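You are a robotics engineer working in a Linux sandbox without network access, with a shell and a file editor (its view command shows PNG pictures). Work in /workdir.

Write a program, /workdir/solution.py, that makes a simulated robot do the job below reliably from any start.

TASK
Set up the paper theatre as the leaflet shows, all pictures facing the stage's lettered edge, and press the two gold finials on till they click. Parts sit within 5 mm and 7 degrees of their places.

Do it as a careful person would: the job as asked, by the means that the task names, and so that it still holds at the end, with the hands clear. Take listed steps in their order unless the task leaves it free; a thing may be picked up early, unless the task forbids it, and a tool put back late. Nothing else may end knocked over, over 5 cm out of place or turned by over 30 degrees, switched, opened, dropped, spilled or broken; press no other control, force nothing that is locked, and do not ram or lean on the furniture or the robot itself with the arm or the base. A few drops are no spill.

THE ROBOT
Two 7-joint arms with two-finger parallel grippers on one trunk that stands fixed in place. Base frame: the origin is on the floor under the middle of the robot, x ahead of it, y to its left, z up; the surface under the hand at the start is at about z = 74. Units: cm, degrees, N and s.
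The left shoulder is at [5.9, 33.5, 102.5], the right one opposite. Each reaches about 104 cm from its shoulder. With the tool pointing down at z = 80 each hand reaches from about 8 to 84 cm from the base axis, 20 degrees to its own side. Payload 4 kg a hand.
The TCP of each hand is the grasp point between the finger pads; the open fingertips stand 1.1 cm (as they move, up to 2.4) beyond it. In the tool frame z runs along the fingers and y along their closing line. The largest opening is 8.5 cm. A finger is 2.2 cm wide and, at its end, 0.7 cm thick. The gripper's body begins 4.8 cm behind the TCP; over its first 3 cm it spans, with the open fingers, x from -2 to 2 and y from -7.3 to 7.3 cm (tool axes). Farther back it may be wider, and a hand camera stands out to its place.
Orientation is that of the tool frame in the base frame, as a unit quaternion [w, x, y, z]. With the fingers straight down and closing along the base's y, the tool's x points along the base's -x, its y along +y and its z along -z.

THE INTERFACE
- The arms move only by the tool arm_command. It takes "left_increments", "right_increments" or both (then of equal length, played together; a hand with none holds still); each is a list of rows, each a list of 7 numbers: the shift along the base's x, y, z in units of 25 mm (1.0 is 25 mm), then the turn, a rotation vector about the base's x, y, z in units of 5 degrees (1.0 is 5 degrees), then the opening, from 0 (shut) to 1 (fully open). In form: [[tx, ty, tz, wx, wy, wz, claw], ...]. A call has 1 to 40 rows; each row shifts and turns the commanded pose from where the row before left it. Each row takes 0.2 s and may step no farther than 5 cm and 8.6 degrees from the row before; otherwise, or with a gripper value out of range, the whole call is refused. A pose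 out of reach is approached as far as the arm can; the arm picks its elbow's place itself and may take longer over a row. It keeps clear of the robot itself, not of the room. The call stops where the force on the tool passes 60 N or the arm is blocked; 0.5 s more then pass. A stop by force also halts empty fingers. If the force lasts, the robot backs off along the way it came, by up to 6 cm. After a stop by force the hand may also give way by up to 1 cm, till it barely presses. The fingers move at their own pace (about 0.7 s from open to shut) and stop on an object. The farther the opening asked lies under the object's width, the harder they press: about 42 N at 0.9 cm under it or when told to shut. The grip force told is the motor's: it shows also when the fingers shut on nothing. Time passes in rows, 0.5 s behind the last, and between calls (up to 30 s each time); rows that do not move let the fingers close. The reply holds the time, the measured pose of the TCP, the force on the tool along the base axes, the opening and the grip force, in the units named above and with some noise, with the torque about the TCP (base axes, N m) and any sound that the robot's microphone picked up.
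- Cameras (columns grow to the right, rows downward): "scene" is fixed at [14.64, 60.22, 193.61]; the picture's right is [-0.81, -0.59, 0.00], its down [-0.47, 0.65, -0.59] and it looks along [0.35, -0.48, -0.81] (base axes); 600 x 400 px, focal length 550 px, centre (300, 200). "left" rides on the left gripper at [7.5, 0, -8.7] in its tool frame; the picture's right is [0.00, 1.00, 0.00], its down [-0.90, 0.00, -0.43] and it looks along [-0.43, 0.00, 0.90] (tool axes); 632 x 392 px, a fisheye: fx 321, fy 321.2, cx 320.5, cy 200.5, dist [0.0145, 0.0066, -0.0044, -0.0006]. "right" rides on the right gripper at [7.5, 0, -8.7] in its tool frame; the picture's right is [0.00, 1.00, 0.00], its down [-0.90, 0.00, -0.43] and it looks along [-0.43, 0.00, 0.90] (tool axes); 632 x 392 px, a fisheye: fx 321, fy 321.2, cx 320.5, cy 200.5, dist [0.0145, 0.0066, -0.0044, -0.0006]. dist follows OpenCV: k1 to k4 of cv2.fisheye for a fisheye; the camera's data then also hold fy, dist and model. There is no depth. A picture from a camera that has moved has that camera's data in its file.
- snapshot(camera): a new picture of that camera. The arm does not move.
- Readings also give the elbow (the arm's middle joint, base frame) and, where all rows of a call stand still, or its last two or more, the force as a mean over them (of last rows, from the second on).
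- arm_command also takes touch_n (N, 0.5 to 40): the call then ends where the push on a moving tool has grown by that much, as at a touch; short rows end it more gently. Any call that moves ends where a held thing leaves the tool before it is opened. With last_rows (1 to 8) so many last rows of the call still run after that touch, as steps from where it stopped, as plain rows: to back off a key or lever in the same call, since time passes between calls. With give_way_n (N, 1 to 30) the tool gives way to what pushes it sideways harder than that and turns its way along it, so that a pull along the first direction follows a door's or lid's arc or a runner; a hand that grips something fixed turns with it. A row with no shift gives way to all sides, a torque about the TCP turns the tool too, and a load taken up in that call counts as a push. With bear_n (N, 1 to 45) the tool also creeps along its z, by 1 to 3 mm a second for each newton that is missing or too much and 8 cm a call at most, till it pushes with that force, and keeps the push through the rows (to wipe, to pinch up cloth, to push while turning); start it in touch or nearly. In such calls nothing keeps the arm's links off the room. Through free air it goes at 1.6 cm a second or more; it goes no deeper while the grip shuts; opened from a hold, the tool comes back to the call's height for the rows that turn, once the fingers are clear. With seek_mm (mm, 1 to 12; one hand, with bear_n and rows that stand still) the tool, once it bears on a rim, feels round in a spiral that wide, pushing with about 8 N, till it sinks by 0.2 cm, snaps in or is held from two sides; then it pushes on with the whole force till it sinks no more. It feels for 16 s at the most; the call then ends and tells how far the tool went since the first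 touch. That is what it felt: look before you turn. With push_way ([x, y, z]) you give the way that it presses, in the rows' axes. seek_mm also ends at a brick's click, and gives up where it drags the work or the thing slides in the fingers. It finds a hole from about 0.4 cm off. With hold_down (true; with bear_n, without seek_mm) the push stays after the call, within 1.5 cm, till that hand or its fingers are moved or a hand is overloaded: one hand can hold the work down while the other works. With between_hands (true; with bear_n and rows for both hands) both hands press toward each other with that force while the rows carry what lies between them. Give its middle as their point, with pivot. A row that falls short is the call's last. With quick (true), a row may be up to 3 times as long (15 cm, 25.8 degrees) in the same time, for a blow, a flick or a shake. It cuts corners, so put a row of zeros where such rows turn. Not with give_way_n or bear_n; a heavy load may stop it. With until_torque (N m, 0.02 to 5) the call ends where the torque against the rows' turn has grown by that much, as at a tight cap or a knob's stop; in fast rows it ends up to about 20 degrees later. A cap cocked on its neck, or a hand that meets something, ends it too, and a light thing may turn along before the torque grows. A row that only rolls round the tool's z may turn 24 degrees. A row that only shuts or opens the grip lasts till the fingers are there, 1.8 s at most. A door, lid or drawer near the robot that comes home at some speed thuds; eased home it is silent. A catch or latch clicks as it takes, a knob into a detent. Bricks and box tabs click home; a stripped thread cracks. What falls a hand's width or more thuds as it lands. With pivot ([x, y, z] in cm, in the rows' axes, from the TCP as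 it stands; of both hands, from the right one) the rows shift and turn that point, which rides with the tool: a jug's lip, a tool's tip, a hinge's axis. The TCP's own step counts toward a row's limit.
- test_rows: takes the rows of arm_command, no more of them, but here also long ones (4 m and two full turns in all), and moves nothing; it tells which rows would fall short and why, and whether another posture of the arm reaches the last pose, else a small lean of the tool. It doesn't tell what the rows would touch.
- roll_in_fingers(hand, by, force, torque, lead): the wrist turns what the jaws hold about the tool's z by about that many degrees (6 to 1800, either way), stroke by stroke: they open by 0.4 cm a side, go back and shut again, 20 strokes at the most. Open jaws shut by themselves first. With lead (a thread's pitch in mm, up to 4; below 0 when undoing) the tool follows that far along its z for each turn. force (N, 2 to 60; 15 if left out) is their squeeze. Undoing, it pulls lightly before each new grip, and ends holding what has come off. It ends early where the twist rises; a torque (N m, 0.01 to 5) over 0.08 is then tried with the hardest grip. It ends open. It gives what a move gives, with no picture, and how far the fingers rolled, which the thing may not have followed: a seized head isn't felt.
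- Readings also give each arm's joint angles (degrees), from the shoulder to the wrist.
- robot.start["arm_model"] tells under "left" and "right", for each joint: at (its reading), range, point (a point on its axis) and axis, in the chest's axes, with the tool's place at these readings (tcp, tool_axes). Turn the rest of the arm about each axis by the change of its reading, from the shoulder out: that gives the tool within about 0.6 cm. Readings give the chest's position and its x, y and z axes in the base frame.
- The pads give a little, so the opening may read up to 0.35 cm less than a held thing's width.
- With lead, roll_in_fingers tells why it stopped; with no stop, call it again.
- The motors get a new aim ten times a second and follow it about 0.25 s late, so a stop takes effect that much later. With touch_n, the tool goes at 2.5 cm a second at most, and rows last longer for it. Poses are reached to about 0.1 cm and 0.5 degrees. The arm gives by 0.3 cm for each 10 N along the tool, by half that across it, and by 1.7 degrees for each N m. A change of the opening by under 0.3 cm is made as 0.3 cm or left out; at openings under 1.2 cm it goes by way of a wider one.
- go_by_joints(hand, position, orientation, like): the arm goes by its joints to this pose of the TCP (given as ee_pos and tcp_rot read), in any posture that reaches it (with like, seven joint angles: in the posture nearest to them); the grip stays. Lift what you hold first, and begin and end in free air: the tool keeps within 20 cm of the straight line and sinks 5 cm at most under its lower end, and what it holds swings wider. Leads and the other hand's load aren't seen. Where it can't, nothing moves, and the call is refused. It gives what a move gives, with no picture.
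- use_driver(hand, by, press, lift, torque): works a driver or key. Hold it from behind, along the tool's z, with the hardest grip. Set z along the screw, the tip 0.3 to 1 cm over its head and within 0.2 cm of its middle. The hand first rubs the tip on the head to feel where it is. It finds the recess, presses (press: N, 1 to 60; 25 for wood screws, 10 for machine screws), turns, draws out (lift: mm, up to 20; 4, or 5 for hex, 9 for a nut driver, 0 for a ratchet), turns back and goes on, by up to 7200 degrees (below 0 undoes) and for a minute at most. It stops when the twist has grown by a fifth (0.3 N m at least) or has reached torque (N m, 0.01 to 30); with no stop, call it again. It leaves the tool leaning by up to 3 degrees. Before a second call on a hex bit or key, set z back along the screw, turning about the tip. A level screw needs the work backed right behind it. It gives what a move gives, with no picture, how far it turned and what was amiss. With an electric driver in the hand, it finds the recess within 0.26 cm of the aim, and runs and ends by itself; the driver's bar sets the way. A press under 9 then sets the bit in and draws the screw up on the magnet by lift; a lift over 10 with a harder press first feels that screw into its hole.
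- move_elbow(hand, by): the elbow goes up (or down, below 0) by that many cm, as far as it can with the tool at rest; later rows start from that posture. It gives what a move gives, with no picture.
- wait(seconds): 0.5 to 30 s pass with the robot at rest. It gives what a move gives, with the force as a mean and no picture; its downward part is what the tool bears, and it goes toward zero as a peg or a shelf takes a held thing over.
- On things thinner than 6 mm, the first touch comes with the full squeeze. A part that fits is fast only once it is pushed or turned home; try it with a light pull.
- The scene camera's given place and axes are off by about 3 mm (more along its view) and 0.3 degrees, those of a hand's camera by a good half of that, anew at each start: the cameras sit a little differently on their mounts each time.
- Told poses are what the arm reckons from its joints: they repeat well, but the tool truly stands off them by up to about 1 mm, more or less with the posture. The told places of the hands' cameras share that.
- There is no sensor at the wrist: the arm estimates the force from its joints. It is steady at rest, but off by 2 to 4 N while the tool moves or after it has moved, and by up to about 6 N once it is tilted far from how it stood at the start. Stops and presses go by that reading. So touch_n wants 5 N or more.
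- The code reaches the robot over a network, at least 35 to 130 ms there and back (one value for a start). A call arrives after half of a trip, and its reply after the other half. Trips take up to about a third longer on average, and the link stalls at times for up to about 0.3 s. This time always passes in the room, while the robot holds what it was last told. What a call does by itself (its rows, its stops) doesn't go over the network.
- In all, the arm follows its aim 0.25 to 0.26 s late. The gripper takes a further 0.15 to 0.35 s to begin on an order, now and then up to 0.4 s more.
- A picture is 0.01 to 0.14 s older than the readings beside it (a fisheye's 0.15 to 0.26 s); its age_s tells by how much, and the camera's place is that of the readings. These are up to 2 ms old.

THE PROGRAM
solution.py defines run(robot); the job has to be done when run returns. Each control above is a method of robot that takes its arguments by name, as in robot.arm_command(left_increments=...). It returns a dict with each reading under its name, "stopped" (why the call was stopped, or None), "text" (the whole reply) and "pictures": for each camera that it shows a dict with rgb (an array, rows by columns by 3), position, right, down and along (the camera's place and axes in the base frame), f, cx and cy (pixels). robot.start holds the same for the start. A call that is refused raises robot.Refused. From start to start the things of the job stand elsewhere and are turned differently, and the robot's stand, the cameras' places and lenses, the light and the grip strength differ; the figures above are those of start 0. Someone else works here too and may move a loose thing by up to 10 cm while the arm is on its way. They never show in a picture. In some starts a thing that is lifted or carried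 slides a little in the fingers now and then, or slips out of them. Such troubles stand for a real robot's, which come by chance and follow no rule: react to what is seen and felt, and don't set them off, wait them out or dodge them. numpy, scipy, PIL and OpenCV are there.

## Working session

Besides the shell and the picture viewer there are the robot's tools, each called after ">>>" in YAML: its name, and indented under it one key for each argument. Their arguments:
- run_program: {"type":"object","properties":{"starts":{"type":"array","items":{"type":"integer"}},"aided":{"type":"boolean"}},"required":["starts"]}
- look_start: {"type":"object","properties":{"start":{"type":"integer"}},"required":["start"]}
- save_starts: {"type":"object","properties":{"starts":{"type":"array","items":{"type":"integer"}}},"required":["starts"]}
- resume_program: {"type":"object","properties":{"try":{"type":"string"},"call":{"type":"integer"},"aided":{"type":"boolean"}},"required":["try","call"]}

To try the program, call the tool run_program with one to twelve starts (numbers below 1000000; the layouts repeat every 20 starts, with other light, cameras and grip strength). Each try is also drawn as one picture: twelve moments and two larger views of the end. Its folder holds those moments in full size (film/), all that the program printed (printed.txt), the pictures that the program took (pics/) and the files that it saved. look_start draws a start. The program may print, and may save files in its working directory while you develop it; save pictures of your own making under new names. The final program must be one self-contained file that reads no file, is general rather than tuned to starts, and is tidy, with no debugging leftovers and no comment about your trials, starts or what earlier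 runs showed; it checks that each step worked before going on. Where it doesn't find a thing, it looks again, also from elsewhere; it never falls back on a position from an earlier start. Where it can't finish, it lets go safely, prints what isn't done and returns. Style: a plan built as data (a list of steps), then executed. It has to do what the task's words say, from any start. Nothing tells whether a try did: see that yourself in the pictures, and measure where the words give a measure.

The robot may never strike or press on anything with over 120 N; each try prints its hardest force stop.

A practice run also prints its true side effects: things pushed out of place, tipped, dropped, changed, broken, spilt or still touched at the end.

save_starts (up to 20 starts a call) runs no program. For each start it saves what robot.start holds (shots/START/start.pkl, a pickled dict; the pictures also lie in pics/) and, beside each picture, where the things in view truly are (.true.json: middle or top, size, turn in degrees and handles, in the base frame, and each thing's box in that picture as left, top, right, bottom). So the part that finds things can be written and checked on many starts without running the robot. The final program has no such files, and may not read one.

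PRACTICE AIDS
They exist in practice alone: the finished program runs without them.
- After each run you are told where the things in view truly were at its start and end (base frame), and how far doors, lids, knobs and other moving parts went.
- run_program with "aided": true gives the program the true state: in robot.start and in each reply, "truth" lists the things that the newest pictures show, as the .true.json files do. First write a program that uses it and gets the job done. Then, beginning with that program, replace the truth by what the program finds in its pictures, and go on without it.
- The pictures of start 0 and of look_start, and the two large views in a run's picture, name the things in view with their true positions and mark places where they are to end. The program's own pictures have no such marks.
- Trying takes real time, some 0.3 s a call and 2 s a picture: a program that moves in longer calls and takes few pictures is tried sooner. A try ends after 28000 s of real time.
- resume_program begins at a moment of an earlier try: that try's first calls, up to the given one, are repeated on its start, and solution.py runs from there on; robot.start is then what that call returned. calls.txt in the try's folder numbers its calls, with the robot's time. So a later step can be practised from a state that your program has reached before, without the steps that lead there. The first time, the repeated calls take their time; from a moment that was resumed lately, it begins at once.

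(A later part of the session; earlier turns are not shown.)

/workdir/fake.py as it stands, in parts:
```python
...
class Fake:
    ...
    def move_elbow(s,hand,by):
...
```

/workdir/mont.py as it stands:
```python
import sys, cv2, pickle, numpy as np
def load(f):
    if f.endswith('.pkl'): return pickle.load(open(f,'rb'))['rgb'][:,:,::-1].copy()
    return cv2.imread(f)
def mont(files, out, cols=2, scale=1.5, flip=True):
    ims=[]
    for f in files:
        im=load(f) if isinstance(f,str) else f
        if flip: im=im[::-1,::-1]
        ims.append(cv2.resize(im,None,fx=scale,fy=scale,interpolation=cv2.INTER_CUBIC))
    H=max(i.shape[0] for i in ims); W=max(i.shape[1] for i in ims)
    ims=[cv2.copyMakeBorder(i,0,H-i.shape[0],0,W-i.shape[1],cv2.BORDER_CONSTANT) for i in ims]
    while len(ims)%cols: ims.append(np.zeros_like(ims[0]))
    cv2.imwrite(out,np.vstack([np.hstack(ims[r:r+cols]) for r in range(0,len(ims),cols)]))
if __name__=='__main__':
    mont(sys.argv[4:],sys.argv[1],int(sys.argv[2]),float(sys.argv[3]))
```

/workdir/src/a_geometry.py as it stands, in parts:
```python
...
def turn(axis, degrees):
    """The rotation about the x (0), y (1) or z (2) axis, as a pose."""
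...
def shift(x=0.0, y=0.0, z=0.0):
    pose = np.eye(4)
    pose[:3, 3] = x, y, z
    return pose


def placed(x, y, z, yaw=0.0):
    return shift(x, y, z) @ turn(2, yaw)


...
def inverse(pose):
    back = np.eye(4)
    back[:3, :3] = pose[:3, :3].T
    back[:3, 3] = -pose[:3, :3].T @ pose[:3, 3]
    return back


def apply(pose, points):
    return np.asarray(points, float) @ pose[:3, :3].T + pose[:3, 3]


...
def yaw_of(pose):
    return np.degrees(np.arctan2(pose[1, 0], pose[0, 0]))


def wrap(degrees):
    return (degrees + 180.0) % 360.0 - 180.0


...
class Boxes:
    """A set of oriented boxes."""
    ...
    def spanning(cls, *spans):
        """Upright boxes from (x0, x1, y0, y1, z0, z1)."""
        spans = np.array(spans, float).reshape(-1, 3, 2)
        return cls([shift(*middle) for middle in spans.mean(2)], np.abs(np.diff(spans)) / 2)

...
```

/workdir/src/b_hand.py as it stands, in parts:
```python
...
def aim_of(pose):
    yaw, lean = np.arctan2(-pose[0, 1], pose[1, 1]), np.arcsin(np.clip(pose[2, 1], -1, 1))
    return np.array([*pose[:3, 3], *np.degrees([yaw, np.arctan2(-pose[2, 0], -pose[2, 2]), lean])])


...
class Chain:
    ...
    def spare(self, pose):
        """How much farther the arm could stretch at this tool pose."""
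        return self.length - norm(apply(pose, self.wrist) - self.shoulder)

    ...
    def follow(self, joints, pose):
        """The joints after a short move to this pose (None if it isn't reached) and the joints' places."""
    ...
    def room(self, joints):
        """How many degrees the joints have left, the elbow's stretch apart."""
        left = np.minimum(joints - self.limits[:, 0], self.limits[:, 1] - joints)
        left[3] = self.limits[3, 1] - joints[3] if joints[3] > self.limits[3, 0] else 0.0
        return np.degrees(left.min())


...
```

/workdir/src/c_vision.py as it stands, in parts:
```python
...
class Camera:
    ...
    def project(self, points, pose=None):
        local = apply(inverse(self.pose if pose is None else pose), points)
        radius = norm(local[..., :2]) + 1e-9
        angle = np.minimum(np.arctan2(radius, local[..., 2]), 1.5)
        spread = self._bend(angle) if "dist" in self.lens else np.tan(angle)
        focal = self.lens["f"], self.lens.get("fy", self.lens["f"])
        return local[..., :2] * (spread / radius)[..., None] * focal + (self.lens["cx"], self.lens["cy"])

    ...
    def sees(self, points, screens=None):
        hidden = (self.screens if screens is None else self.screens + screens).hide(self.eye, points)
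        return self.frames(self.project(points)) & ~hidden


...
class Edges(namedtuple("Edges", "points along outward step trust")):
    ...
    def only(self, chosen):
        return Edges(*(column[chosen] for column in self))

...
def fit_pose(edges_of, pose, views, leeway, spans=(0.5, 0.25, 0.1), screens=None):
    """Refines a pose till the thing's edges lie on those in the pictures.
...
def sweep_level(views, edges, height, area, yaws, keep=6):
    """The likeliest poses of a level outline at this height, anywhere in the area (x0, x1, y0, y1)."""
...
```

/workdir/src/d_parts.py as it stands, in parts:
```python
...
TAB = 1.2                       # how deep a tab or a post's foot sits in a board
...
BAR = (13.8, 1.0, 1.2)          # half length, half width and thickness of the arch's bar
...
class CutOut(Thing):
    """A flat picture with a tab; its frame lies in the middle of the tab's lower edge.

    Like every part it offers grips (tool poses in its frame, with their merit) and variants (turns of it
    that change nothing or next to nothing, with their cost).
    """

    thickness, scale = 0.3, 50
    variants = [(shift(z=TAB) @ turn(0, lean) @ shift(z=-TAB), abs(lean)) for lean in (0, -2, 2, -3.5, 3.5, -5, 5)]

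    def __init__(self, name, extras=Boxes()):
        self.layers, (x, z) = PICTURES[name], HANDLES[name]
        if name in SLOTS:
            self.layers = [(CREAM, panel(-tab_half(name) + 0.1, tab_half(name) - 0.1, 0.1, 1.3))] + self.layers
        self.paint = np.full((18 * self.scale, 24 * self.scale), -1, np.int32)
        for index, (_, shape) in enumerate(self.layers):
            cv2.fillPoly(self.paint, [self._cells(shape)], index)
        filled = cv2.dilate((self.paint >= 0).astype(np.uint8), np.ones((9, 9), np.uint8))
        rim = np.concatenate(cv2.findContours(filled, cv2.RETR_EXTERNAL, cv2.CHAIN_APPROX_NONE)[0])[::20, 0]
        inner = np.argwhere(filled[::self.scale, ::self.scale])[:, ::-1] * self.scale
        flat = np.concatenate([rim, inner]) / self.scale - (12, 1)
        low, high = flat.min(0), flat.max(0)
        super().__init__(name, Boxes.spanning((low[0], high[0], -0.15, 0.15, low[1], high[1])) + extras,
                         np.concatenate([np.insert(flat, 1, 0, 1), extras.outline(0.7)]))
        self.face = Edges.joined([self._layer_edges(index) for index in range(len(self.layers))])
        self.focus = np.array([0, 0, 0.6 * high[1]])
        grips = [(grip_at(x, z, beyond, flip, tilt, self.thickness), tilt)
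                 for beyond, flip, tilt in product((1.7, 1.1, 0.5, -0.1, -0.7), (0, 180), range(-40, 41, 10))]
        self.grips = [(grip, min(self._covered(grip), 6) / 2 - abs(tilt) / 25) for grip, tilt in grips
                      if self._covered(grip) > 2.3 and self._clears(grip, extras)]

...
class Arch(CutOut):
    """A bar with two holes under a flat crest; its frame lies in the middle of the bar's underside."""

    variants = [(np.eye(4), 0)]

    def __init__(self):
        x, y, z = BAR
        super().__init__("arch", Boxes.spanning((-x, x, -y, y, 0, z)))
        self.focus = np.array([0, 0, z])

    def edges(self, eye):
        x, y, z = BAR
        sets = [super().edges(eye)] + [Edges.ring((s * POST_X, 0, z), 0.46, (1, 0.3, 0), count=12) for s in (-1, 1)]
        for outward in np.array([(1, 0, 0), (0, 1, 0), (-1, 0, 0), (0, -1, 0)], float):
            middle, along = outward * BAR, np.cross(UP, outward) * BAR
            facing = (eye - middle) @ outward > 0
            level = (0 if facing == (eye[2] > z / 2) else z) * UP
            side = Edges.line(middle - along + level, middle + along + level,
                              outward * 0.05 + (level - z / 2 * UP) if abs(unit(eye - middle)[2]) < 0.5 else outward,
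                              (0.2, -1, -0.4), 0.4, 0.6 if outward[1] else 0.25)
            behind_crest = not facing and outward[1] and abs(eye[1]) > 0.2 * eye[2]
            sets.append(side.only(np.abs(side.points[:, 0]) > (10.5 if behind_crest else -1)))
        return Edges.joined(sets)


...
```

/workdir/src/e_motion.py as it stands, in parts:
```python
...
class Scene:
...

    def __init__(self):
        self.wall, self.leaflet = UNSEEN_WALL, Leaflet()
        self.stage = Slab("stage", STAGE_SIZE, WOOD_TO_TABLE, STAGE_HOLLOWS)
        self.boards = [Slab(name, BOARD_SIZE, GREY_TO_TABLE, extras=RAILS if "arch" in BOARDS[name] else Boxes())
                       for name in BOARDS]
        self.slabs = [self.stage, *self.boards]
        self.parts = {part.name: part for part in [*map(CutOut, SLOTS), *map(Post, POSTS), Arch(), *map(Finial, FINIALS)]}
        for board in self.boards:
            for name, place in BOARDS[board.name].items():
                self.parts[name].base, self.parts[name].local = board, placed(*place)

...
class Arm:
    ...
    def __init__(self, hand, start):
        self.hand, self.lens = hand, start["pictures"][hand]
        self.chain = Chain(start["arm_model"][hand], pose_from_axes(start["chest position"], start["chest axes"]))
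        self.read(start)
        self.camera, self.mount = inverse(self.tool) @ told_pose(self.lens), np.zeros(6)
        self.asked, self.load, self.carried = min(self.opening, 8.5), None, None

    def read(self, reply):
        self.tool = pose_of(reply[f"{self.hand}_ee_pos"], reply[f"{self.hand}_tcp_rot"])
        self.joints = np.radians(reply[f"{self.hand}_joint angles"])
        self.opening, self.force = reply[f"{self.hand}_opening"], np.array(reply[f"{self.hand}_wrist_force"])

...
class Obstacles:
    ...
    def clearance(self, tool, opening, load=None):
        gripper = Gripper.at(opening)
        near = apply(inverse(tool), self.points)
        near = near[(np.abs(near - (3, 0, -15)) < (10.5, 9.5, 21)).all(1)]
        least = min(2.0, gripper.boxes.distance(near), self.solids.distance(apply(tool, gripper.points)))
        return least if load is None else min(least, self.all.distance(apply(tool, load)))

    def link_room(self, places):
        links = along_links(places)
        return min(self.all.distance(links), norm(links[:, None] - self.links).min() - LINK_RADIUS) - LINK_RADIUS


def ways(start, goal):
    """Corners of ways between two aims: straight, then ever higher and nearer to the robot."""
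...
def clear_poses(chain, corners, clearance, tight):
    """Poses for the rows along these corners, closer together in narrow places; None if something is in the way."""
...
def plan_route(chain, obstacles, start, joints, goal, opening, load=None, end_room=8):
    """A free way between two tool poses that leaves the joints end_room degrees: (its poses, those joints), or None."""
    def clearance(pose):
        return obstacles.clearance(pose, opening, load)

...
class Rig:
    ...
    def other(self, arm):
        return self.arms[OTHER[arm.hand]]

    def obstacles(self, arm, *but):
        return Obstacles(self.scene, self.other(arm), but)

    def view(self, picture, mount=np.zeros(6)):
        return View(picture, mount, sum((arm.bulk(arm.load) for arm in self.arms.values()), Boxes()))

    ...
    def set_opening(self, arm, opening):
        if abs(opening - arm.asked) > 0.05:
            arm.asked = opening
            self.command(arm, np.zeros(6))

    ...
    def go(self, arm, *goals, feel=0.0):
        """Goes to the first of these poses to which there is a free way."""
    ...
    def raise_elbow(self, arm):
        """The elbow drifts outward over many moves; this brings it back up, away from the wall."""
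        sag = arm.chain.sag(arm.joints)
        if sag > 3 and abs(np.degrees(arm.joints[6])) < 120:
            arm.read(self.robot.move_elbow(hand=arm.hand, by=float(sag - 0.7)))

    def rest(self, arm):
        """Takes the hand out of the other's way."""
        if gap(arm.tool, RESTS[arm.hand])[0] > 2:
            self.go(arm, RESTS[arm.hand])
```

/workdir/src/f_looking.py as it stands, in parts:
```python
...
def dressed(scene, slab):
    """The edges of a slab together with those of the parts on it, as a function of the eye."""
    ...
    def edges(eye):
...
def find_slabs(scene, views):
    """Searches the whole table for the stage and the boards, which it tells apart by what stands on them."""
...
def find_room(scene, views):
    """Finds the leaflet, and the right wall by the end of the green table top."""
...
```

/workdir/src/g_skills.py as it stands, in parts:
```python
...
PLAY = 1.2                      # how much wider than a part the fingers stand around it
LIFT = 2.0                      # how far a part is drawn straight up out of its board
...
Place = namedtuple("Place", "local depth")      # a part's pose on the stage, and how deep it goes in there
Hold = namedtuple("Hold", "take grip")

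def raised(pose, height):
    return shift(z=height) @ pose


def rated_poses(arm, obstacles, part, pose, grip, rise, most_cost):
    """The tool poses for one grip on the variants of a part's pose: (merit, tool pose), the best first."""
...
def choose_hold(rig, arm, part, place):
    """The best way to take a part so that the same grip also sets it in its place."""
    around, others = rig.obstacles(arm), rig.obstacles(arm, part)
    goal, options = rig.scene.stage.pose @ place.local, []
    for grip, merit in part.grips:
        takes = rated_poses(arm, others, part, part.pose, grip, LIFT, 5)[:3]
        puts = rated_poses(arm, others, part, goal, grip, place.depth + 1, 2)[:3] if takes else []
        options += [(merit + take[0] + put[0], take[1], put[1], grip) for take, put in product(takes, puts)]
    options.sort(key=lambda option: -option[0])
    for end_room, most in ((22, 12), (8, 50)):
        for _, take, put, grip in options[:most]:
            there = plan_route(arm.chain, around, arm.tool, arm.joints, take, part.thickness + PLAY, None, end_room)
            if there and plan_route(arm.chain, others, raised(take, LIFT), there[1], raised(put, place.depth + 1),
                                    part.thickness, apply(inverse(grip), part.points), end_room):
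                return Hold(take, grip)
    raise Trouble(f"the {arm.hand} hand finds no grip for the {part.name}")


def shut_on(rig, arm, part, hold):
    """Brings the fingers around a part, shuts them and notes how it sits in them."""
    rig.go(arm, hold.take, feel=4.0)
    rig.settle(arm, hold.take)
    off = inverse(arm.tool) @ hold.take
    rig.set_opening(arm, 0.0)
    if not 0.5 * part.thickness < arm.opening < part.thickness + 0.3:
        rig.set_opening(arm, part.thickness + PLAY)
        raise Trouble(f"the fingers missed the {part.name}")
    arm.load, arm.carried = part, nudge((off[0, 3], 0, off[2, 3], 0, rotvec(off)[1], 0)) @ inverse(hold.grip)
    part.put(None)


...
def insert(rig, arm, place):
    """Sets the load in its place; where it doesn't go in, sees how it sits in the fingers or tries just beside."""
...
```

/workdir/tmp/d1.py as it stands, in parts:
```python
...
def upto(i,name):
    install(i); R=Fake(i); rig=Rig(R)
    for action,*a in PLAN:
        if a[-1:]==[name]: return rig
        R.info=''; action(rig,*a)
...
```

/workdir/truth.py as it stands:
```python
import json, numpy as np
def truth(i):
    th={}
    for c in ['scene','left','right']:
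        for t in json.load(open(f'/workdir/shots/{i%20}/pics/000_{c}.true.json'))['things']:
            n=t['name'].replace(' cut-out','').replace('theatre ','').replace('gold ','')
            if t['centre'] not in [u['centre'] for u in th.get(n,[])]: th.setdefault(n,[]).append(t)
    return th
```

```bash
cd /workdir && cat > tmp/d2.py <<'E'
exec(open('/workdir/tmp/d1.py').read().split("if __name__=='__main__':\n  why")[0])
i,hand,name=int(sys.argv[1]),sys.argv[2],sys.argv[3]
rig=upto(i,name)
arm=rig.arms[hand]; part=rig.scene.parts[name]; place=PLACES[name]; rig.rest(rig.other(arm))
print('now',aim_of(arm.tool),np.degrees(arm.joints),arm.chain.sag(arm.joints), arm.chain.limits*57.3)
around, others = rig.obstacles(arm), rig.obstacles(arm, part)
goal, options = rig.scene.stage.pose @ place.local, []
for grip, merit in part.grips:
    takes = rated_poses(arm, others, part, part.pose, grip, LIFT, 5)[:3]
    puts = rated_poses(arm, others, part, goal, grip, place.depth + 1, 2)[:3]
    options += [(merit + take[0] + put[0], take[1], put[1], grip) for take, put in product(takes, puts)]
options.sort(key=lambda o:-o[0]); print(len(options))
for m,take,put,grip in options[:int(sys.argv[4])]:
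    op=part.thickness+PLAY
    print(aim_of(take),aim_of(put),'clear',around.clearance(take,op),'spare',arm.chain.spare(take))
    there = plan_route(arm.chain, around, arm.tool, arm.joints, take, op)
    if there:
        print('  there',np.degrees(there[1])); start,joints,goal,ob,op,load=raised(take,LIFT),there[1],raised(put,place.depth+1),others,part.thickness,apply(inverse(grip),part.points)
    else: start,joints,goal,ob,load=arm.tool,arm.joints,take,around,None
    first,last=aim_of(start),aim_of(goal); nearest=wrap(last[3]-first[3])
    for spin in (nearest, nearest - np.copysign(360, nearest)):
        last[3]=first[3]+spin; k=0
        for corners in ways(first,last):
            poses=clear_poses(arm.chain,corners,lambda p:ob.clearance(p,op,load),.15)
            if poses is None: continue
            q=joints; why='ok'
            for p in poses:
                q0=q;q,pl=arm.chain.follow(q,p)
                if q is None: why=f'ik {aim_of(p)} {np.degrees(q0)}'; break
                if arm.chain.room(q)<5: why=f'room {aim_of(p)} {np.degrees(q)}'; break
                if ob.link_room(pl)<0: why=f'link {aim_of(p)} {np.degrees(q)} {pl[3]}'; break
            print('   spin',round(spin),corners[1][2],why); k+=1
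            if k>1: break
        if not k: print('   spin',round(spin),'no clear way')
E
(OMP_NUM_THREADS=1 python3 tmp/d2.py 6 left backdrop 2 > tmp/o1.txt 2>&1; OMP_NUM_THREADS=1 python3 tmp/d2.py 4 right arch 4 >> tmp/o1.txt 2>&1 ) & (OMP_NUM_THREADS=1 python3 tmp/d2.py 11 left backdrop 2 > tmp/o2.txt 2>&1; OMP_NUM_THREADS=1 python3 tmp/d2.py 17 right arch 4 >> tmp/o2.txt 2>&1); wait; cat tmp/o1.txt tmp/o2.txt
```

```text
now [ 40.  40. 105.  60.   0.  -0.] [-59.9  12.4 -58.   98.1  10.9  75.5 119.8] 0.595859116973056 [[-175.  175.]
 [-126.  126.]
 [-175.  175.]
 [   2.  145.]
 [-175.  175.]
 [-117.  117.]
 [-175.  175.]]
50
[77.8 34.2 88.7 89.   0.  -5. ] [ 51.2  -1.   90.1 -85.    0.    0. ] clear -0.4527492499176873 spare 2.0636198541861432
   spin 29 no clear way
   spin -331 no clear way
[77.8 34.2 89.3 89.   0.  -5. ] [ 51.2  -1.   90.7 -85.    0.    0. ] clear -0.45274924991767307 spare 1.9696765647995989
   spin 29 no clear way
   spin -331 no clear way
now [  72.3   18.2   90.1 -158.   -40.     0. ] [ 40.4  57.6  -4.9  53.5  30.6  34.1 -39.8] 0.0718213428294181 [[-175.  175.]
 [-126.  126.]
 [-175.  175.]
 [   2.  145.]
 [-175.  175.]
 [-117.  117.]
 [-175.  175.]]
12
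[ 53.8 -36.5  81.2 170.  -30.    0. ] [ 64.3  11.   96.2 162.  -30.    0. ] clear 0.6665833530917543 spare 40.255472963938956
  there [ 11.3  33.4  17.3 129.5  22.9 -12.5 -32.9]
   spin -8 96.15070511349137 ok
   spin -8 99.15070511349137 ok
   spin 352 103.15070511349137 room [ 58.4 -15.8 103.2 -36.8 -30.    0. ] [ -2.8  58.4 -45.3  30.4  10.9 114.1 116.9]
   spin 352 107.15070511349137 room [ 58.1 -16.9 107.2 -44.9 -30.    0. ] [ -4.4  53.5 -38.3  31.1   2.3 114.1 111.8]
[ 53.6 -36.4  81.  170.  -40.    0. ] [ 64.1  11.   96.  162.  -40.    0. ] clear 0.59360056328952 spare 45.23893987018452
   spin -32 96.96013439547195 ok
   spin -32 100.96013439547195 ok
   spin 328 96.96013439547195 room [ 60.1  -4.5  97.  -33.2 -36.2   5.4] [  7.7  72.4 -64.4  16.   25.3 114.1 115.4]
   spin 328 100.96013439547195 room [ 58.9  -4.8 101.  -33.3 -36.4   5.5] [  7.6  68.9 -61.4  16.   20.6 116.5 113.7]
[ 53.2 -36.4  81.4 170.  -40.    0. ] [ 63.7  11.2  96.4 162.  -40.    0. ] clear 0.7499999999999964 spare 45.57648579679075
   spin -32 97.41976106134334 room [ 53.2 -36.4  81.4 170.  -40.    0. ] [ 33.8  44.5  47.8 140.   31.7 -40.9 -50.1]
   spin -32 101.41976106134334 room [ 53.2 -36.4  81.4 170.  -40.    0. ] [ 32.5  43.7  45.8 140.   30.  -40.1 -47.9]
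   spin 328 97.41976106134334 room [ 60.   -4.5  97.4 -33.2 -36.2   5.5] [  7.7  72.  -64.1  16.   24.9 114.3 115.1]
   spin 328 101.41976106134334 room [ 58.8  -4.8 101.4 -33.3 -36.5   5.6] [  7.7  68.5 -61.1  16.   20.1 116.7 113.5]
[ 53.5 -36.4  81.7 170.  -30.    0. ] [ 64.   11.1  96.7 162.  -30.    0. ] clear 0.7499999999999927 spare 40.45710817308027
  there [ 11.2  32.3  17.  129.9  22.5 -11.8 -32.4]
   spin -8 96.67032035576203 ok
   spin -8 99.67032035576203 ok
   spin 352 103.67032035576203 room [ 58.1 -15.8 103.7 -36.8 -30.    0. ] [ -2.4  57.3 -42.4  30.8   8.4 114.2 117.5]
   spin 352 107.67032035576203 room [ 57.9 -16.8 107.7 -44.9 -30.    0. ] [ -3.9  52.6 -35.8  31.3   0.1 114.4 112.3]
now [ 40.  40. 105.  60.   0.   0.] [-42.4   8.3 -35.1  98.6   4.9  74.7 126.3] 0.12595302908154693 [[-175.  175.]
 [-126.  126.]
 [-175.  175.]
 [   2.  145.]
 [-175.  175.]
 [-117.  117.]
 [-175.  175.]]
10
[ 74.6  37.7  88.6  86.  -30.   -3.5] [ 74.8   2.5  90.   89.  -30.    0. ] clear -0.09246984558100735 spare 1.3292512576019675
   spin 26 no clear way
   spin -334 no clear way
[ 74.5  38.   89.1  86.  -30.   -3.5] [ 74.3   2.8  90.5  89.  -30.   -2. ] clear -0.09246984558100735 spare 1.1623093668638376
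   spin 26 no clear way
   spin -334 no clear way
now [ 55.4 -12.6  92.9  34.    0.    0. ] [-10.9  67.1 -92.   76.3  68.1  97.  146.8] 16.972957272630687 [[-175.  175.]
 [-126.  126.]
 [-175.  175.]
 [   2.  145.]
 [-175.  175.]
 [-117.  117.]
 [-175.  175.]]
20
[ 63.5 -41.   80.8  11.    0.    0. ] [ 63.   -6.   95.8 174.    0.    0. ] clear 0.38954939678626266 spare 14.526878102196704
   spin -23 92.92491006274446 link [ 60.  -28.8  88.3  20.9   0.    0. ] [-28.8  71.5 -90.4  78.5  71.9  94.  150.4] [ 40.3 -53.1 116.4]
   spin -23 92.92491006274446 link [ 60.2 -29.6  89.9  20.2   0.    0. ] [-29.2  70.4 -91.2  76.9  71.1  95.4 151.5] [ 39.8 -53.3 117.2]
   spin 337 92.92491006274446 room [ 56.  -14.7  92.6  58.3   0.    0. ] [-13.2  69.4 -95.1  77.1  70.8  99.2 171.8]
   spin 337 92.92491006274446 room [ 56.  -14.7  92.8  58.3   0.    0. ] [-13.2  69.2 -95.2  76.9  70.7  99.4 171.9]
[  63.5  -41.    80.8 -169.     0.     0. ] [63.  -6.  95.8 -6.   0.   0. ] clear 0.38954939678626266 spare 14.555095851244083
   spin 157 92.92491006274446 room [ 56.6 -17.   91.7  57.9   0.    0. ] [-16.   70.3 -95.1  78.2  71.5  98.7 173.4]
   spin 157 92.92491006274446 room [ 56.6 -17.   92.1  57.9   0.    0. ] [-15.9  69.9 -95.3  77.8  71.2  99.1 173.6]
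   spin -203 92.92491006274446 link [  60.8  -31.6   87.5 -102.2    0.     0. ] [-29.9  61.7 -72.1  77.6  58.1  80.7  37.3] [ 37.4 -52.1 123. ]
   spin -203 92.92491006274446 link [  61.1  -32.8   89.3 -110.2    0.     0. ] [-30.4  59.8 -71.3  75.5  55.8  81.8  32.3] [ 36.6 -52.1 124.2]
[ 63.5 -41.   81.4  11.    0.    0. ] [ 63.   -6.   96.4 174.    0.    0. ] clear 0.7499999999999998 spare 14.429657185009084
   spin -23 92.92491006274446 link [ 60.  -28.8  88.6  20.9   0.    0. ] [-28.7  71.3 -90.6  78.2  71.7  94.3 150.5] [ 40.2 -53.1 116.6]
   spin -23 92.92491006274446 link [ 60.2 -29.6  90.2  20.2   0.    0. ] [-29.2  70.1 -91.3  76.6  70.9  95.8 151.6] [ 39.8 -53.2 117.4]
   spin 337 92.92491006274446 room [ 56.  -14.7  92.4  58.3   0.    0. ] [-13.3  69.5 -95.   77.3  70.9  99.  171.8]
   spin 337 92.92491006274446 room [ 56.  -14.7  92.6  58.3   0.    0. ] [-13.2  69.4 -95.1  77.1  70.8  99.2 171.8]
[  63.5  -41.    81.4 -169.     0.     0. ] [63.  -6.  96.4 -6.   0.   0. ] clear 0.7499999999999998 spare 14.457828482177732
   spin 157 92.92491006274446 room [ 56.6 -17.   91.8  57.9   0.    0. ] [-16.   70.2 -95.1  78.1  71.4  98.7 173.5]
   spin 157 92.92491006274446 room [ 56.6 -17.   92.2  57.9   0.    0. ] [-15.9  69.8 -95.3  77.7  71.2  99.1 173.7]
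   spin -203 92.92491006274446 link [  60.8  -31.6   87.9 -102.2    0.     0. ] [-29.9  61.3 -72.2  77.3  57.8  81.   37.5] [ 37.3 -52.1 123.2]
   spin -203 92.92491006274446 link [  61.1  -32.8   89.7 -110.2    0.     0. ] [-30.4  59.5 -71.4  75.2  55.5  82.2  32.5] [ 36.5 -52.  124.4]
```

```bash
cd /workdir && python3 - <<'E'
import re
def sub(f,a,b,n=1):
    s=open(f).read(); assert s.count(a)>=1,(f,a); open(f,'w').write(s.replace(a,b) if n==0 else s.replace(a,b,n))
sub('src/d_parts.py',"""    variants = [(shift(z=TAB) @ turn(0, lean) @ shift(z=-TAB), abs(lean)) for lean in (0, -2, 2, -3.5, 3.5, -5, 5)]
""","")
sub('src/d_parts.py',"""        self.focus = np.array([0, 0, 0.6 * high[1]])
""","""        self.focus = np.array([0, 0, 0.6 * high[1]])
        self.variants = [(shift(z=TAB) @ turn(0, np.clip(lean, -2, 2)) @ shift(z=z - TAB)
                          @ turn(0, lean - np.clip(lean, -2, 2)) @ shift(z=-z), abs(lean))
                         for lean in (0, -2, 2, -3.5, 3.5, -5, 5, -7, 7)]
""")
sub('src/d_parts.py',"""    variants = [(np.eye(4), 0)]

    def __init__(self):
        x, y, z = BAR
        super().__init__("arch", Boxes.spanning((-x, x, -y, y, 0, z)))
        self.focus = np.array([0, 0, z])
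""","""    def __init__(self):
        x, y, z = BAR
        super().__init__("arch", Boxes.spanning((-x, x, -y, y, 0, z)))
        self.focus, self.variants = np.array([0, 0, z]), [(np.eye(4), 0)]
""")
sub('src/g_skills.py','''Hold = namedtuple("Hold", "take grip")''','''Hold = namedtuple("Hold", "take grip opening")''')
sub('src/g_skills.py','''        takes = rated_poses(arm, others, part, part.pose, grip, LIFT, 5)[:3]''','''        takes = rated_poses(arm, others, part, part.pose, grip, LIFT, 7)[:3]''')
sub('src/g_skills.py','''            there = plan_route(arm.chain, around, arm.tool, arm.joints, take, part.thickness + PLAY, None, end_room)
''','''            opening = part.thickness + PLAY + 0.4 * abs(aim_of(inverse(part.pose) @ take)[5])
            there = plan_route(arm.chain, around, arm.tool, arm.joints, take, opening, None, end_room)
''')
sub('src/g_skills.py','return Hold(take, grip)','return Hold(take, grip, opening)')
sub('src/g_skills.py','''    rig.go(arm, hold.take, feel=4.0)
''','''    rig.set_opening(arm, hold.opening)
    rig.go(arm, hold.take, feel=4.0)
''')
sub('src/e_motion.py','''        sag = arm.chain.sag(arm.joints)
        if sag > 3 and abs(np.degrees(arm.joints[6])) < 120:
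            arm.read(self.robot.move_elbow(hand=arm.hand, by=float(sag - 0.7)))
''','''        if arm.chain.sag(arm.joints) > 3 and abs(np.degrees(arm.joints[6])) > 120:
            self.rest(arm)
        sag = arm.chain.sag(arm.joints)
        if sag > 3:
            arm.read(self.robot.move_elbow(hand=arm.hand, by=float(sag - 0.7)))
''')
E
sed -i 's/LIFT, 5)/LIFT, 7)/' tmp/d1.py tmp/d2.py
(OMP_NUM_THREADS=1 python3 fake.py v 6 4 > tmp/f1.txt 2>&1 &  OMP_NUM_THREADS=1 python3 fake.py v 11 17 > tmp/f2.txt 2>&1; wait); grep -hE "TROUBLE|^start|backdrop|arch|Error" tmp/f1.txt tmp/f2.txt
```

```text
  160 cpu  3.8 set_ left backdrop take [78.5 34.2 88.7 89.   0.  -5. ] grip z14.3 spare 1.4 room 2.00 | put [ 51.2  -1.   90.  -85.   -0.   -0. ] spare 13.5 room 2.00 J [  38.   42.    2.   73.   -2.   66. -131.]
  380 cpu 11.7 set_ right arch take [ 64.2 -42.1  81.3 179.   20.    0. ] grip z4.5 spare 3.7 room 2.00 | put [67.2 -0.3 96.2 95.  20.  -0. ] spare 3.4 room 2.00 J [  22.   55.    9.   37.  -27.   84. -100.]
start 6: robot 380 s, cpu 37 s, snaps 47 elbows 1 []
  145 cpu 16.5 set_ left backdrop take [ 75.4  36.   88.7 -90.    0.    0. ] grip z14.3 spare 1.9 room 2.00 | put [ 60.3  -4.6  90.  162.   -0.   -0. ] spare 4.6 room 2.00 J [ 43.  57.  27.  44. -23.  83.  -7.]
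   TROUBLE ['right', 'arch'] the right hand finds no grip for the arch 
  337 cpu 31.7 set_ right arch 
start 4: robot 337 s, cpu 75 s, snaps 45 elbows 0 ["['right', 'arch']: the right hand finds no grip for the arch"]
  140 cpu  1.0 set_ left backdrop take [ 74.9  37.6  88.6  86.  -30.   -3.5] grip z14.2 spare 1.0 room 2.00 | put [ 74.8   2.5  89.9  89.  -30.   -0. ] spare 1.1 room 2.00 J [  8.  71. -28.  22.  -3.  81.  75.]
  331 cpu  1.5 set_ right arch take [  64.5  -37.7   80.8 -179.     0.     0. ] grip z4.0 spare 14.0 room 2.00 | put [ 58.8   2.4  95.7 -91.    0.   -0. ] spare 5.1 room 2.00 J [ 24.  53. -32.  44.  25.  87.  44.]
start 11: robot 331 s, cpu 17 s, snaps 47 elbows 0 []
  150 cpu  1.7 set_ left backdrop take [75.1 30.6 88.7 88.   0.   0. ] grip z14.3 spare 2.2 room 2.00 | put [ 64.7   9.9  90.  174.    0.    0. ] spare 7.6 room 2.00 J [ 33.  52.  28.  55. -23.  78.  -3.]
  367 cpu  7.0 set_ right arch take [ 63.5 -41.   80.8  11.    0.    0. ] grip z4.0 spare 14.5 room 2.00 | put [ 63.   -6.   95.7 174.    0.   -0. ] spare 5.6 room 2.00 J [ 18.  51. -21.  47.  16.  85. -39.]
start 17: robot 367 s, cpu 54 s, snaps 47 elbows 1 []
```

```bash
cd /workdir && cat > lib.py <<'E'
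"""Loads the sources for offline tests."""
import sys, glob, pickle, time
sys.path.insert(0,'/workdir')
from truth import truth
for f in sorted(glob.glob('/workdir/src/[a-h]_*.py')): exec(compile(open(f).read(),f,'exec'))
np.set_printoptions(precision=2,suppress=True,linewidth=200)
def load(f): return pickle.load(open(f,'rb'))
def draw(v,edges,im=None,k=2,col=(255,255,0)):
    if im is None: im=cv2.resize(np.ascontiguousarray(v.lens['rgb'][:,:,::-1]),None,fx=k,fy=k,interpolation=cv2.INTER_CUBIC)
    if edges is not None and len(edges.points):
        e=edges.only(v.sees(edges.points))
        for u in v.project(e.points): cv2.circle(im,(int((u[0]+.5)*k),int((u[1]+.5)*k)),1,col,-1)
    return im
def true_scene(scene,i):
    T=truth(i); st=T['stage'][0]; out={scene.stage:placed(*st['centre'][:2],77,st['yaw'])}
    for b,n,o in ((scene.boards[0],'toadstool',(4,-11)),(scene.boards[1],'snail',(-8.5,-8))):
        t=T[n][0]; out[b]=placed(*t['centre'][:2],75.6,t['yaw'])@shift(-o[0],-o[1])
    return out
class Dummy:
    def __init__(s,i): s.start=load(f'/workdir/shots/{i}/start.pkl')
E
cat > tmp/t5.py <<'E'
exec(open('/workdir/lib.py').read())
for i in map(int,sys.argv[1:]):
    R=Dummy(i); rig=Rig(R); t=time.time()
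    V=[rig.view(R.start['pictures'][h]) for h in HANDS]
    F=find_slabs(rig.scene,V); T=true_scene(rig.scene,i); t1=time.time()-t
    out=[]
    for s in rig.scene.slabs:
        out.append(f"{s.name[:5]} "+(f"{gap(F[s],T[s])[0]:.2f} {gap(F[s],T[s])[1]:.1f}" if s in F else 'NONE')); s.put(T[s])
    t=time.time(); find_room(rig.scene,V+[rig.view(R.start['pictures']['scene'])])
    L=rig.scene.leaflet.pose
    print(i,' | '.join(out),f'{t1:.1f}s wall {rig.scene.wall}', None if L is None else (L[:2,3],round(yaw_of(L),1)),f'{time.time()-t:.1f}s',flush=True)
E
(OMP_NUM_THREADS=1 python3 tmp/t5.py 0 1 2 3 4 5 6 7 8 9 > tmp/o1.txt 2>&1 & OMP_NUM_THREADS=1 python3 tmp/t5.py 10 11 12 13 14 15 16 17 18 19 > tmp/o2.txt 2>&1; wait); cat tmp/o1.txt tmp/o2.txt
```

```text
0 stage 0.14 0.6 | scene 0.21 179.9 | arch  0.81 0.4 3.1s wall -62.5 (array([85.84,  0.37]), np.float64(-85.6)) 0.2s
1 stage 0.13 0.5 | scene 0.07 0.1 | arch  0.21 0.5 3.1s wall -62.5 (array([86.03,  2.32]), np.float64(-94.6)) 0.2s
2 stage 0.22 0.5 | scene 0.13 0.2 | arch  0.14 0.9 2.8s wall -62.0 (array([83.95,  7.54]), np.float64(-93.6)) 0.2s
3 stage 0.45 0.4 | scene 0.21 0.4 | arch  0.33 0.1 2.9s wall -62.0 (array([85.02, -9.46]), np.float64(-85.6)) 0.2s
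4 stage 1.82 0.2 | scene 0.30 0.2 | arch  0.24 0.4 3.1s wall -57.5 (array([85.37, -2.49]), np.float64(-83.8)) 0.2s
5 stage 0.14 0.4 | scene 64.59 176.7 | arch  64.38 176.7 3.0s wall -63.0 (array([81.2 ,  3.83]), np.float64(-88.9)) 0.2s
6 stage 0.41 0.1 | scene 68.52 179.5 | arch  69.82 90.3 2.9s wall -62.5 (array([82.81, -2.79]), np.float64(-86.4)) 0.2s
7 stage 0.35 0.2 | scene 65.60 179.3 | arch  NONE 3.2s wall -62.5 (array([82.95,  3.46]), np.float64(-86.7)) 0.2s
8 stage 0.12 0.1 | scene 0.10 0.2 | arch  0.26 0.7 3.0s wall -63.0 (array([84.73, -3.05]), np.float64(-93.2)) 0.2s
9 stage 0.30 0.2 | scene 67.60 175.5 | arch  69.17 85.8 2.8s wall -63.0 (array([85.06,  7.56]), np.float64(-97.7)) 0.2s
10 stage NONE | scene 0.39 0.5 | arch  0.49 0.1 3.0s wall -61.5 (array([82.92,  5.36]), np.float64(-95.6)) 0.2s
11 stage 0.35 0.2 | scene 0.29 0.5 | arch  0.33 0.4 3.0s wall -58.0 (array([85.67,  1.02]), np.float64(-94.1)) 0.2s
12 stage 0.17 0.6 | scene 0.33 0.3 | arch  0.39 0.7 3.0s wall -62.0 (array([85.73, -4.05]), np.float64(-87.5)) 0.2s
13 stage 0.21 0.9 | scene 0.43 0.1 | arch  0.33 0.1 2.8s wall -62.0 (array([86.36,  2.55]), np.float64(-88.3)) 0.2s
14 stage 0.44 0.3 | scene 0.12 0.4 | arch  0.10 0.3 3.1s wall -57.5 (array([84.26, -6.58]), np.float64(-92.8)) 0.2s
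15 stage 0.54 0.1 | scene 63.16 174.8 | arch  NONE 3.0s wall -67.0 (array([85.73, -4.19]), np.float64(-93.9)) 0.2s
16 stage 0.27 0.1 | scene 68.39 169.4 | arch  NONE 3.1s wall -62.5 (array([82.25, -2.57]), np.float64(-87.9)) 0.2s
17 stage 0.26 0.9 | scene 0.05 0.4 | arch  0.27 0.4 3.0s wall -62.0 (array([82.41, -7.11]), np.float64(-93.0)) 0.1s
18 stage 0.16 0.3 | scene 0.35 0.1 | arch  0.06 0.3 2.8s wall -62.0 (array([84.89,  5.08]), np.float64(-91.8)) 0.2s
19 stage 0.23 0.7 | scene 0.04 0.4 | arch  0.30 0.1 2.9s wall -62.0 (array([85.11,  8.67]), np.float64(-87.7)) 0.2s
```

```bash
cd /workdir && python3 - <<'E'
import json
d=json.load(open('shots/0/pics/000_scene.true.json'))
print({k:v for k,v in d.items() if k!='things'})
for t in d['things']: print(t)
E
cat runs/004_start2/calls.txt | head -5; ls runs/004_start2 | head -80; python3 mont.py tmp/a.png 2 1.3 shots/5/pics/000_left.png shots/5/pics/000_right.png shots/10/pics/000_left.png shots/10/pics/000_right.png
```

```text
{'time_s': 0.0}
{'name': 'theatre stage', 'centre': [62.5, -2.2, 75.5], 'size': [29.0, 20.5, 3.0], 'yaw': 176.0, 'tilt': 0, 'foot_top_z': [74.0, 77.0], 'box': [223, 202, 361, 288]}
{'name': 'sky backdrop cut-out', 'centre': [72.8, 27.1, 82.6], 'size': [21.9, 0.3, 16.3], 'yaw': -86.0, 'tilt': 0, 'foot_top_z': [74.4, 90.7], 'box': [141, 226, 212, 324]}
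{'name': 'apple tree cut-out', 'centre': [73.7, -29.7, 80.7], 'size': [6.1, 0.3, 12.5], 'yaw': -109.0, 'tilt': 2, 'foot_top_z': [74.4, 87.0], 'box': [309, 113, 327, 146]}
{'name': 'cottage cut-out', 'centre': [65.3, 20.0, 79.5], 'size': [6.1, 0.3, 10.1], 'yaw': -86.0, 'tilt': 0, 'foot_top_z': [74.4, 84.5], 'box': [216, 261, 234, 290]}
{'name': 'fir tree cut-out', 'centre': [64.5, 31.0, 80.8], 'size': [5.9, 0.3, 12.7], 'yaw': -86.0, 'tilt': 0, 'foot_top_z': [74.4, 87.1], 'box': [188, 295, 206, 327]}
{'name': 'pink flower cut-out', 'centre': [65.8, -27.0, 78.9], 'size': [4.9, 0.3, 8.9], 'yaw': -109.0, 'tilt': 0, 'foot_top_z': [74.4, 83.3], 'box': [327, 141, 343, 164]}
{'name': 'sunflower cut-out', 'centre': [57.6, 28.9, 78.9], 'size': [4.9, 0.3, 8.9], 'yaw': -86.0, 'tilt': 0, 'foot_top_z': [74.4, 83.3], 'box': [217, 308, 234, 337]}
{'name': 'tulip cut-out', 'centre': [58.4, 18.5, 78.8], 'size': [4.7, 0.3, 8.7], 'yaw': -86.0, 'tilt': 0, 'foot_top_z': [74.4, 83.1], 'box': [246, 276, 259, 300]}
{'name': 'toadstool cut-out', 'centre': [51.2, 21.4, 77.2], 'size': [5.5, 0.3, 5.5], 'yaw': -86.0, 'tilt': 0, 'foot_top_z': [74.4, 79.9], 'box': [262, 305, 277, 327]}
{'name': 'snail cut-out', 'centre': [57.8, -24.2, 77.1], 'size': [5.7, 0.3, 5.4], 'yaw': -109.0, 'tilt': 0, 'foot_top_z': [74.4, 79.8], 'box': [344, 169, 362, 185]}
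{'name': 'theatre post', 'centre': [72.2, -38.8, 83.9], 'size': [1.4, 1.4, 19.0], 'yaw': -109.0, 'tilt': 0, 'foot_top_z': [74.4, 93.4], 'box': [336, 80, 344, 128]}
{'name': 'theatre post', 'centre': [65.6, -36.5, 83.9], 'size': [1.4, 1.4, 19.0], 'yaw': -109.0, 'tilt': 0, 'foot_top_z': [74.4, 93.4], 'box': [351, 94, 360, 143]}
{'name': 'theatre arch', 'centre': [59.8, -42.7, 79.1], 'size': [27.6, 2.0, 4.7], 'yaw': 161.0, 'tilt': 0, 'foot_top_z': [76.8, 81.5], 'box': [350, 103, 417, 165]}
{'name': 'gold finial', 'centre': [78.1, -31.6, 76.6], 'size': [2.2, 2.2, 2.6], 'yaw': -38.0, 'tilt': 95, 'foot_top_z': [75.3, 78.0], 'box': [303, 126, 311, 134]}
{'name': 'gold finial', 'centre': [66.3, -52.6, 75.2], 'size': [2.2, 2.2, 2.6], 'yaw': -74.0, 'tilt': 160, 'foot_top_z': [73.5, 76.9], 'box': [376, 104, 384, 113]}
{'name': 'slotted scenery board', 'centre': [61.8, 26.3, 74.8], 'size': [26.0, 30.0, 1.6], 'yaw': -86.0, 'tilt': 0, 'foot_top_z': [74.0, 75.6], 'box': [134, 244, 305, 394]}
1 1.3 s arm_command
2 3.8 s arm_command
3 3.9 s snapshot
4 7.2 s arm_command
5 7.3 s snapshot
arch_top.pkl
calls.txt
film
film.png
grip_a_03.pkl
grip_a_03far.pkl
grip_a_100.pkl
grip_a_30.pkl
grip_b_03.pkl
grip_b_03far.pkl
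log.pkl
low0.pkl
low1.pkl
own_03.pkl
own_apple.pkl
own_cottage.pkl
own_fir.pkl
own_pink.pkl
own_post.pkl
own_sky.pkl
own_snail.pkl
own_sunflower.pkl
own_toadstool.pkl
own_tulip.pkl
pics
printed.txt
roll0.pkl
roll180.pkl
roll270.pkl
roll90.pkl
show_apple.pkl
show_cottage.pkl
show_fir.pkl
show_pink.pkl
show_post.pkl
show_sky.pkl
show_snail.pkl
show_sunflower.pkl
show_toadstool.pkl
show_tulip.pkl
solution.py
```

View /workdir/tmp/a.png

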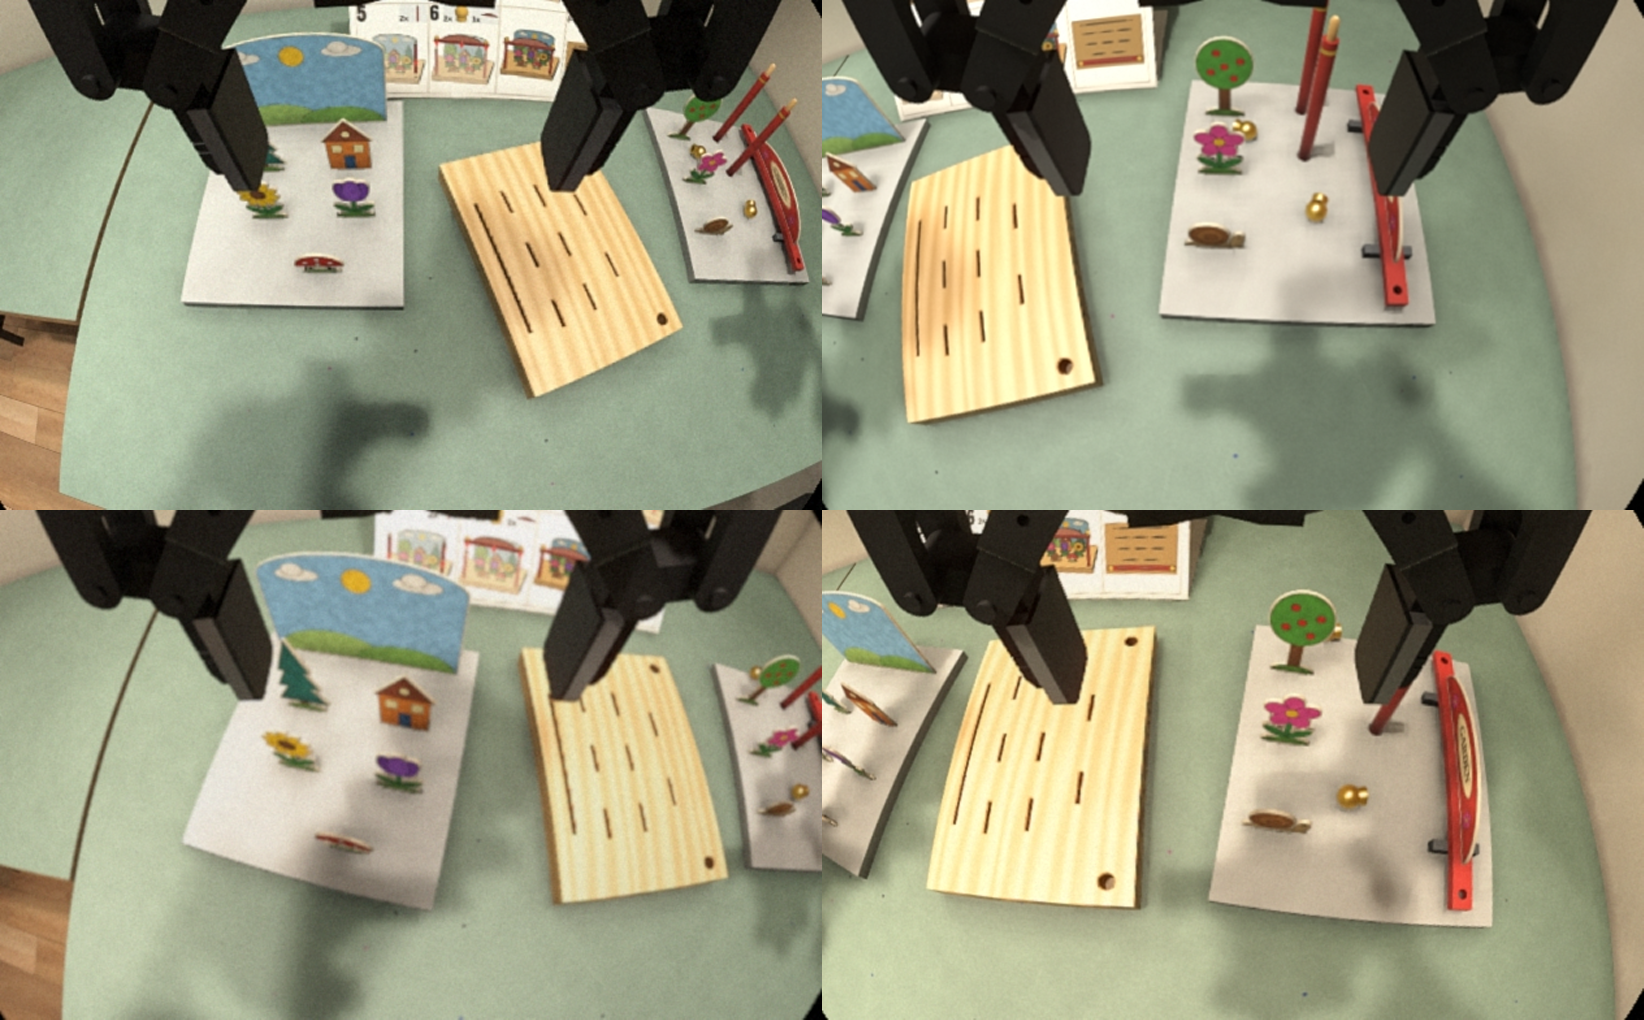

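```bash
cd /workdir && cat > tmp/t6.py <<'E'
exec(open('/workdir/lib.py').read())
for i in map(int,sys.argv[1:]):
    R=Dummy(i); rig=Rig(R); scene=rig.scene
    views=[rig.view(R.start['pictures'][h]) for h in HANDS]; T=true_scene(rig.scene,i)
    for kind in ([scene.stage], scene.boards):
        rim = partial(slab_edges, kind[0].size, kind[0].to_table)
        C=sweep_level(views, rim(50 * UP), kind[0].top, WORK_AREA, range(0, 180, 3))
        fits = [fit_pose(rim, pose, views, (2, 2, 0, 0, 0, 5), (0.8, 0.4, 0.15)) for pose in C]
        rated=[]
        for slab, (k,fit), flip in product(kind, enumerate(fits), (0, 180)):
            pose = fit.pose @ turn(2, flip)
            m = fit_pose(dressed(scene, slab), pose, views, (0.5, 0.5, 0, 0, 0, 1), (0.3, 0.15))
            rated.append((m.count*m.share,f"{slab.name[:5]} #{k} rim {fit.share:.2f} {fit.count} -> {m.share:.2f} {m.count} err {gap(m.pose,T[slab])[0]:.1f} {gap(m.pose,T[slab])[1]:.0f}"))
        for r in sorted(rated,reverse=True)[:2+2*len(kind)]: print(i,round(r[0]),r[1])
E
OMP_NUM_THREADS=1 python3 tmp/t6.py 10 4 5 7
```

```text
10 23 stage #0 rim 0.39 89 -> 0.19 122 err 2.1 180
10 15 stage #2 rim 0.26 53 -> 0.17 93 err 31.8 170
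10 14 stage #0 rim 0.39 89 -> 0.15 96 err 2.0 0
10 10 stage #4 rim 0.22 49 -> 0.12 78 err 27.4 80
10 724 scene #1 rim 0.68 166 -> 0.74 979 err 0.4 0
10 347 arch  #0 rim 0.49 118 -> 0.50 699 err 0.5 0
10 107 scene #1 rim 0.68 166 -> 0.70 153 err 0.3 179
10 86 scene #2 rim 0.58 133 -> 0.67 128 err 2.7 91
10 61 scene #0 rim 0.49 118 -> 0.54 113 err 62.9 177
10 44 arch  #1 rim 0.68 166 -> 0.26 167 err 62.7 176
4 76 stage #0 rim 0.35 82 -> 0.34 226 err 1.8 0
4 47 stage #5 rim 0.29 71 -> 0.25 185 err 5.9 0
4 46 stage #5 rim 0.29 71 -> 0.25 180 err 5.7 180
4 45 stage #0 rim 0.35 82 -> 0.26 174 err 1.8 180
4 779 arch  #0 rim 0.68 176 -> 0.72 1083 err 0.2 0
4 626 scene #1 rim 0.53 119 -> 0.68 920 err 0.3 0
4 118 scene #0 rim 0.68 176 -> 0.70 169 err 65.1 170
4 53 scene #3 rim 0.54 119 -> 0.50 104 err 4.4 180
4 52 scene #1 rim 0.53 119 -> 0.51 102 err 0.3 180
4 52 scene #5 rim 0.38 101 -> 0.33 159 err 63.0 80
5 583 stage #1 rim 0.44 102 -> 0.93 628 err 0.1 0
5 578 stage #0 rim 0.88 203 -> 0.92 625 err 0.1 0
5 162 stage #1 rim 0.44 102 -> 0.49 330 err 0.1 180
5 161 stage #0 rim 0.88 203 -> 0.49 329 err 0.1 180
5 1075 arch  #0 rim 0.81 219 -> 0.83 1300 err 0.3 0
5 923 scene #1 rim 0.72 156 -> 0.84 1096 err 0.1 0
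5 148 scene #0 rim 0.81 219 -> 0.86 173 err 64.6 177
5 107 scene #1 rim 0.72 156 -> 0.75 143 err 0.1 180
5 105 scene #2 rim 0.73 155 -> 0.77 137 err 2.9 90
5 103 scene #3 rim 0.60 163 -> 0.69 148 err 66.5 87
7 167 stage #0 rim 0.43 103 -> 0.53 316 err 0.4 0
7 49 stage #0 rim 0.43 103 -> 0.28 176 err 0.4 180
7 22 stage #2 rim 0.23 57 -> 0.18 119 err 4.6 0
7 18 stage #5 rim 0.18 38 -> 0.19 95 err 7.9 180
7 676 arch  #1 rim 0.81 194 -> 0.70 969 err 0.1 0
7 409 scene #0 rim 0.40 101 -> 0.46 881 err 0.5 0
7 124 scene #1 rim 0.81 194 -> 0.79 158 err 65.6 179
7 70 arch  #1 rim 0.81 194 -> 0.36 196 err 0.1 180
7 40 scene #0 rim 0.40 101 -> 0.43 92 err 0.5 180
7 34 scene #1 rim 0.81 194 -> 0.16 215 err 65.6 1
```

>>> save_starts:
  starts: [20,21,22,23,24,25,26,27,28,29,30,31,32,33,34,35,36,37,38,39]

```text
shots/20: start.pkl, pics/000_scene.true.json, pics/000_right.true.json, pics/000_left.true.json
shots/21: start.pkl, pics/000_scene.true.json, pics/000_right.true.json, pics/000_left.true.json
shots/22: start.pkl, pics/000_scene.true.json, pics/000_right.true.json, pics/000_left.true.json
shots/23: start.pkl, pics/000_scene.true.json, pics/000_right.true.json, pics/000_left.true.json
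shots/24: start.pkl, pics/000_scene.true.json, pics/000_right.true.json, pics/000_left.true.json
shots/25: start.pkl, pics/000_scene.true.json, pics/000_right.true.json, pics/000_left.true.json
shots/26: start.pkl, pics/000_scene.true.json, pics/000_right.true.json, pics/000_left.true.json
shots/27: start.pkl, pics/000_scene.true.json, pics/000_right.true.json, pics/000_left.true.json
shots/28: start.pkl, pics/000_scene.true.json, pics/000_right.true.json, pics/000_left.true.json
shots/29: start.pkl, pics/000_scene.true.json, pics/000_right.true.json, pics/000_left.true.json
shots/30: start.pkl, pics/000_scene.true.json, pics/000_right.true.json, pics/000_left.true.json
shots/31: start.pkl, pics/000_scene.true.json, pics/000_right.true.json, pics/000_left.true.json
shots/32: start.pkl, pics/000_scene.true.json, pics/000_right.true.json, pics/000_left.true.json
shots/33: start.pkl, pics/000_scene.true.json, pics/000_right.true.json, pics/000_left.true.json
shots/34: start.pkl, pics/000_scene.true.json, pics/000_right.true.json, pics/000_left.true.json
shots/35: start.pkl, pics/000_scene.true.json, pics/000_right.true.json, pics/000_left.true.json
shots/36: start.pkl, pics/000_scene.true.json, pics/000_right.true.json, pics/000_left.true.json
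shots/37: start.pkl, pics/000_scene.true.json, pics/000_right.true.json, pics/000_left.true.json
shots/38: start.pkl, pics/000_scene.true.json, pics/000_right.true.json, pics/000_left.true.json
shots/39: start.pkl, pics/000_scene.true.json, pics/000_right.true.json, pics/000_left.true.json
```

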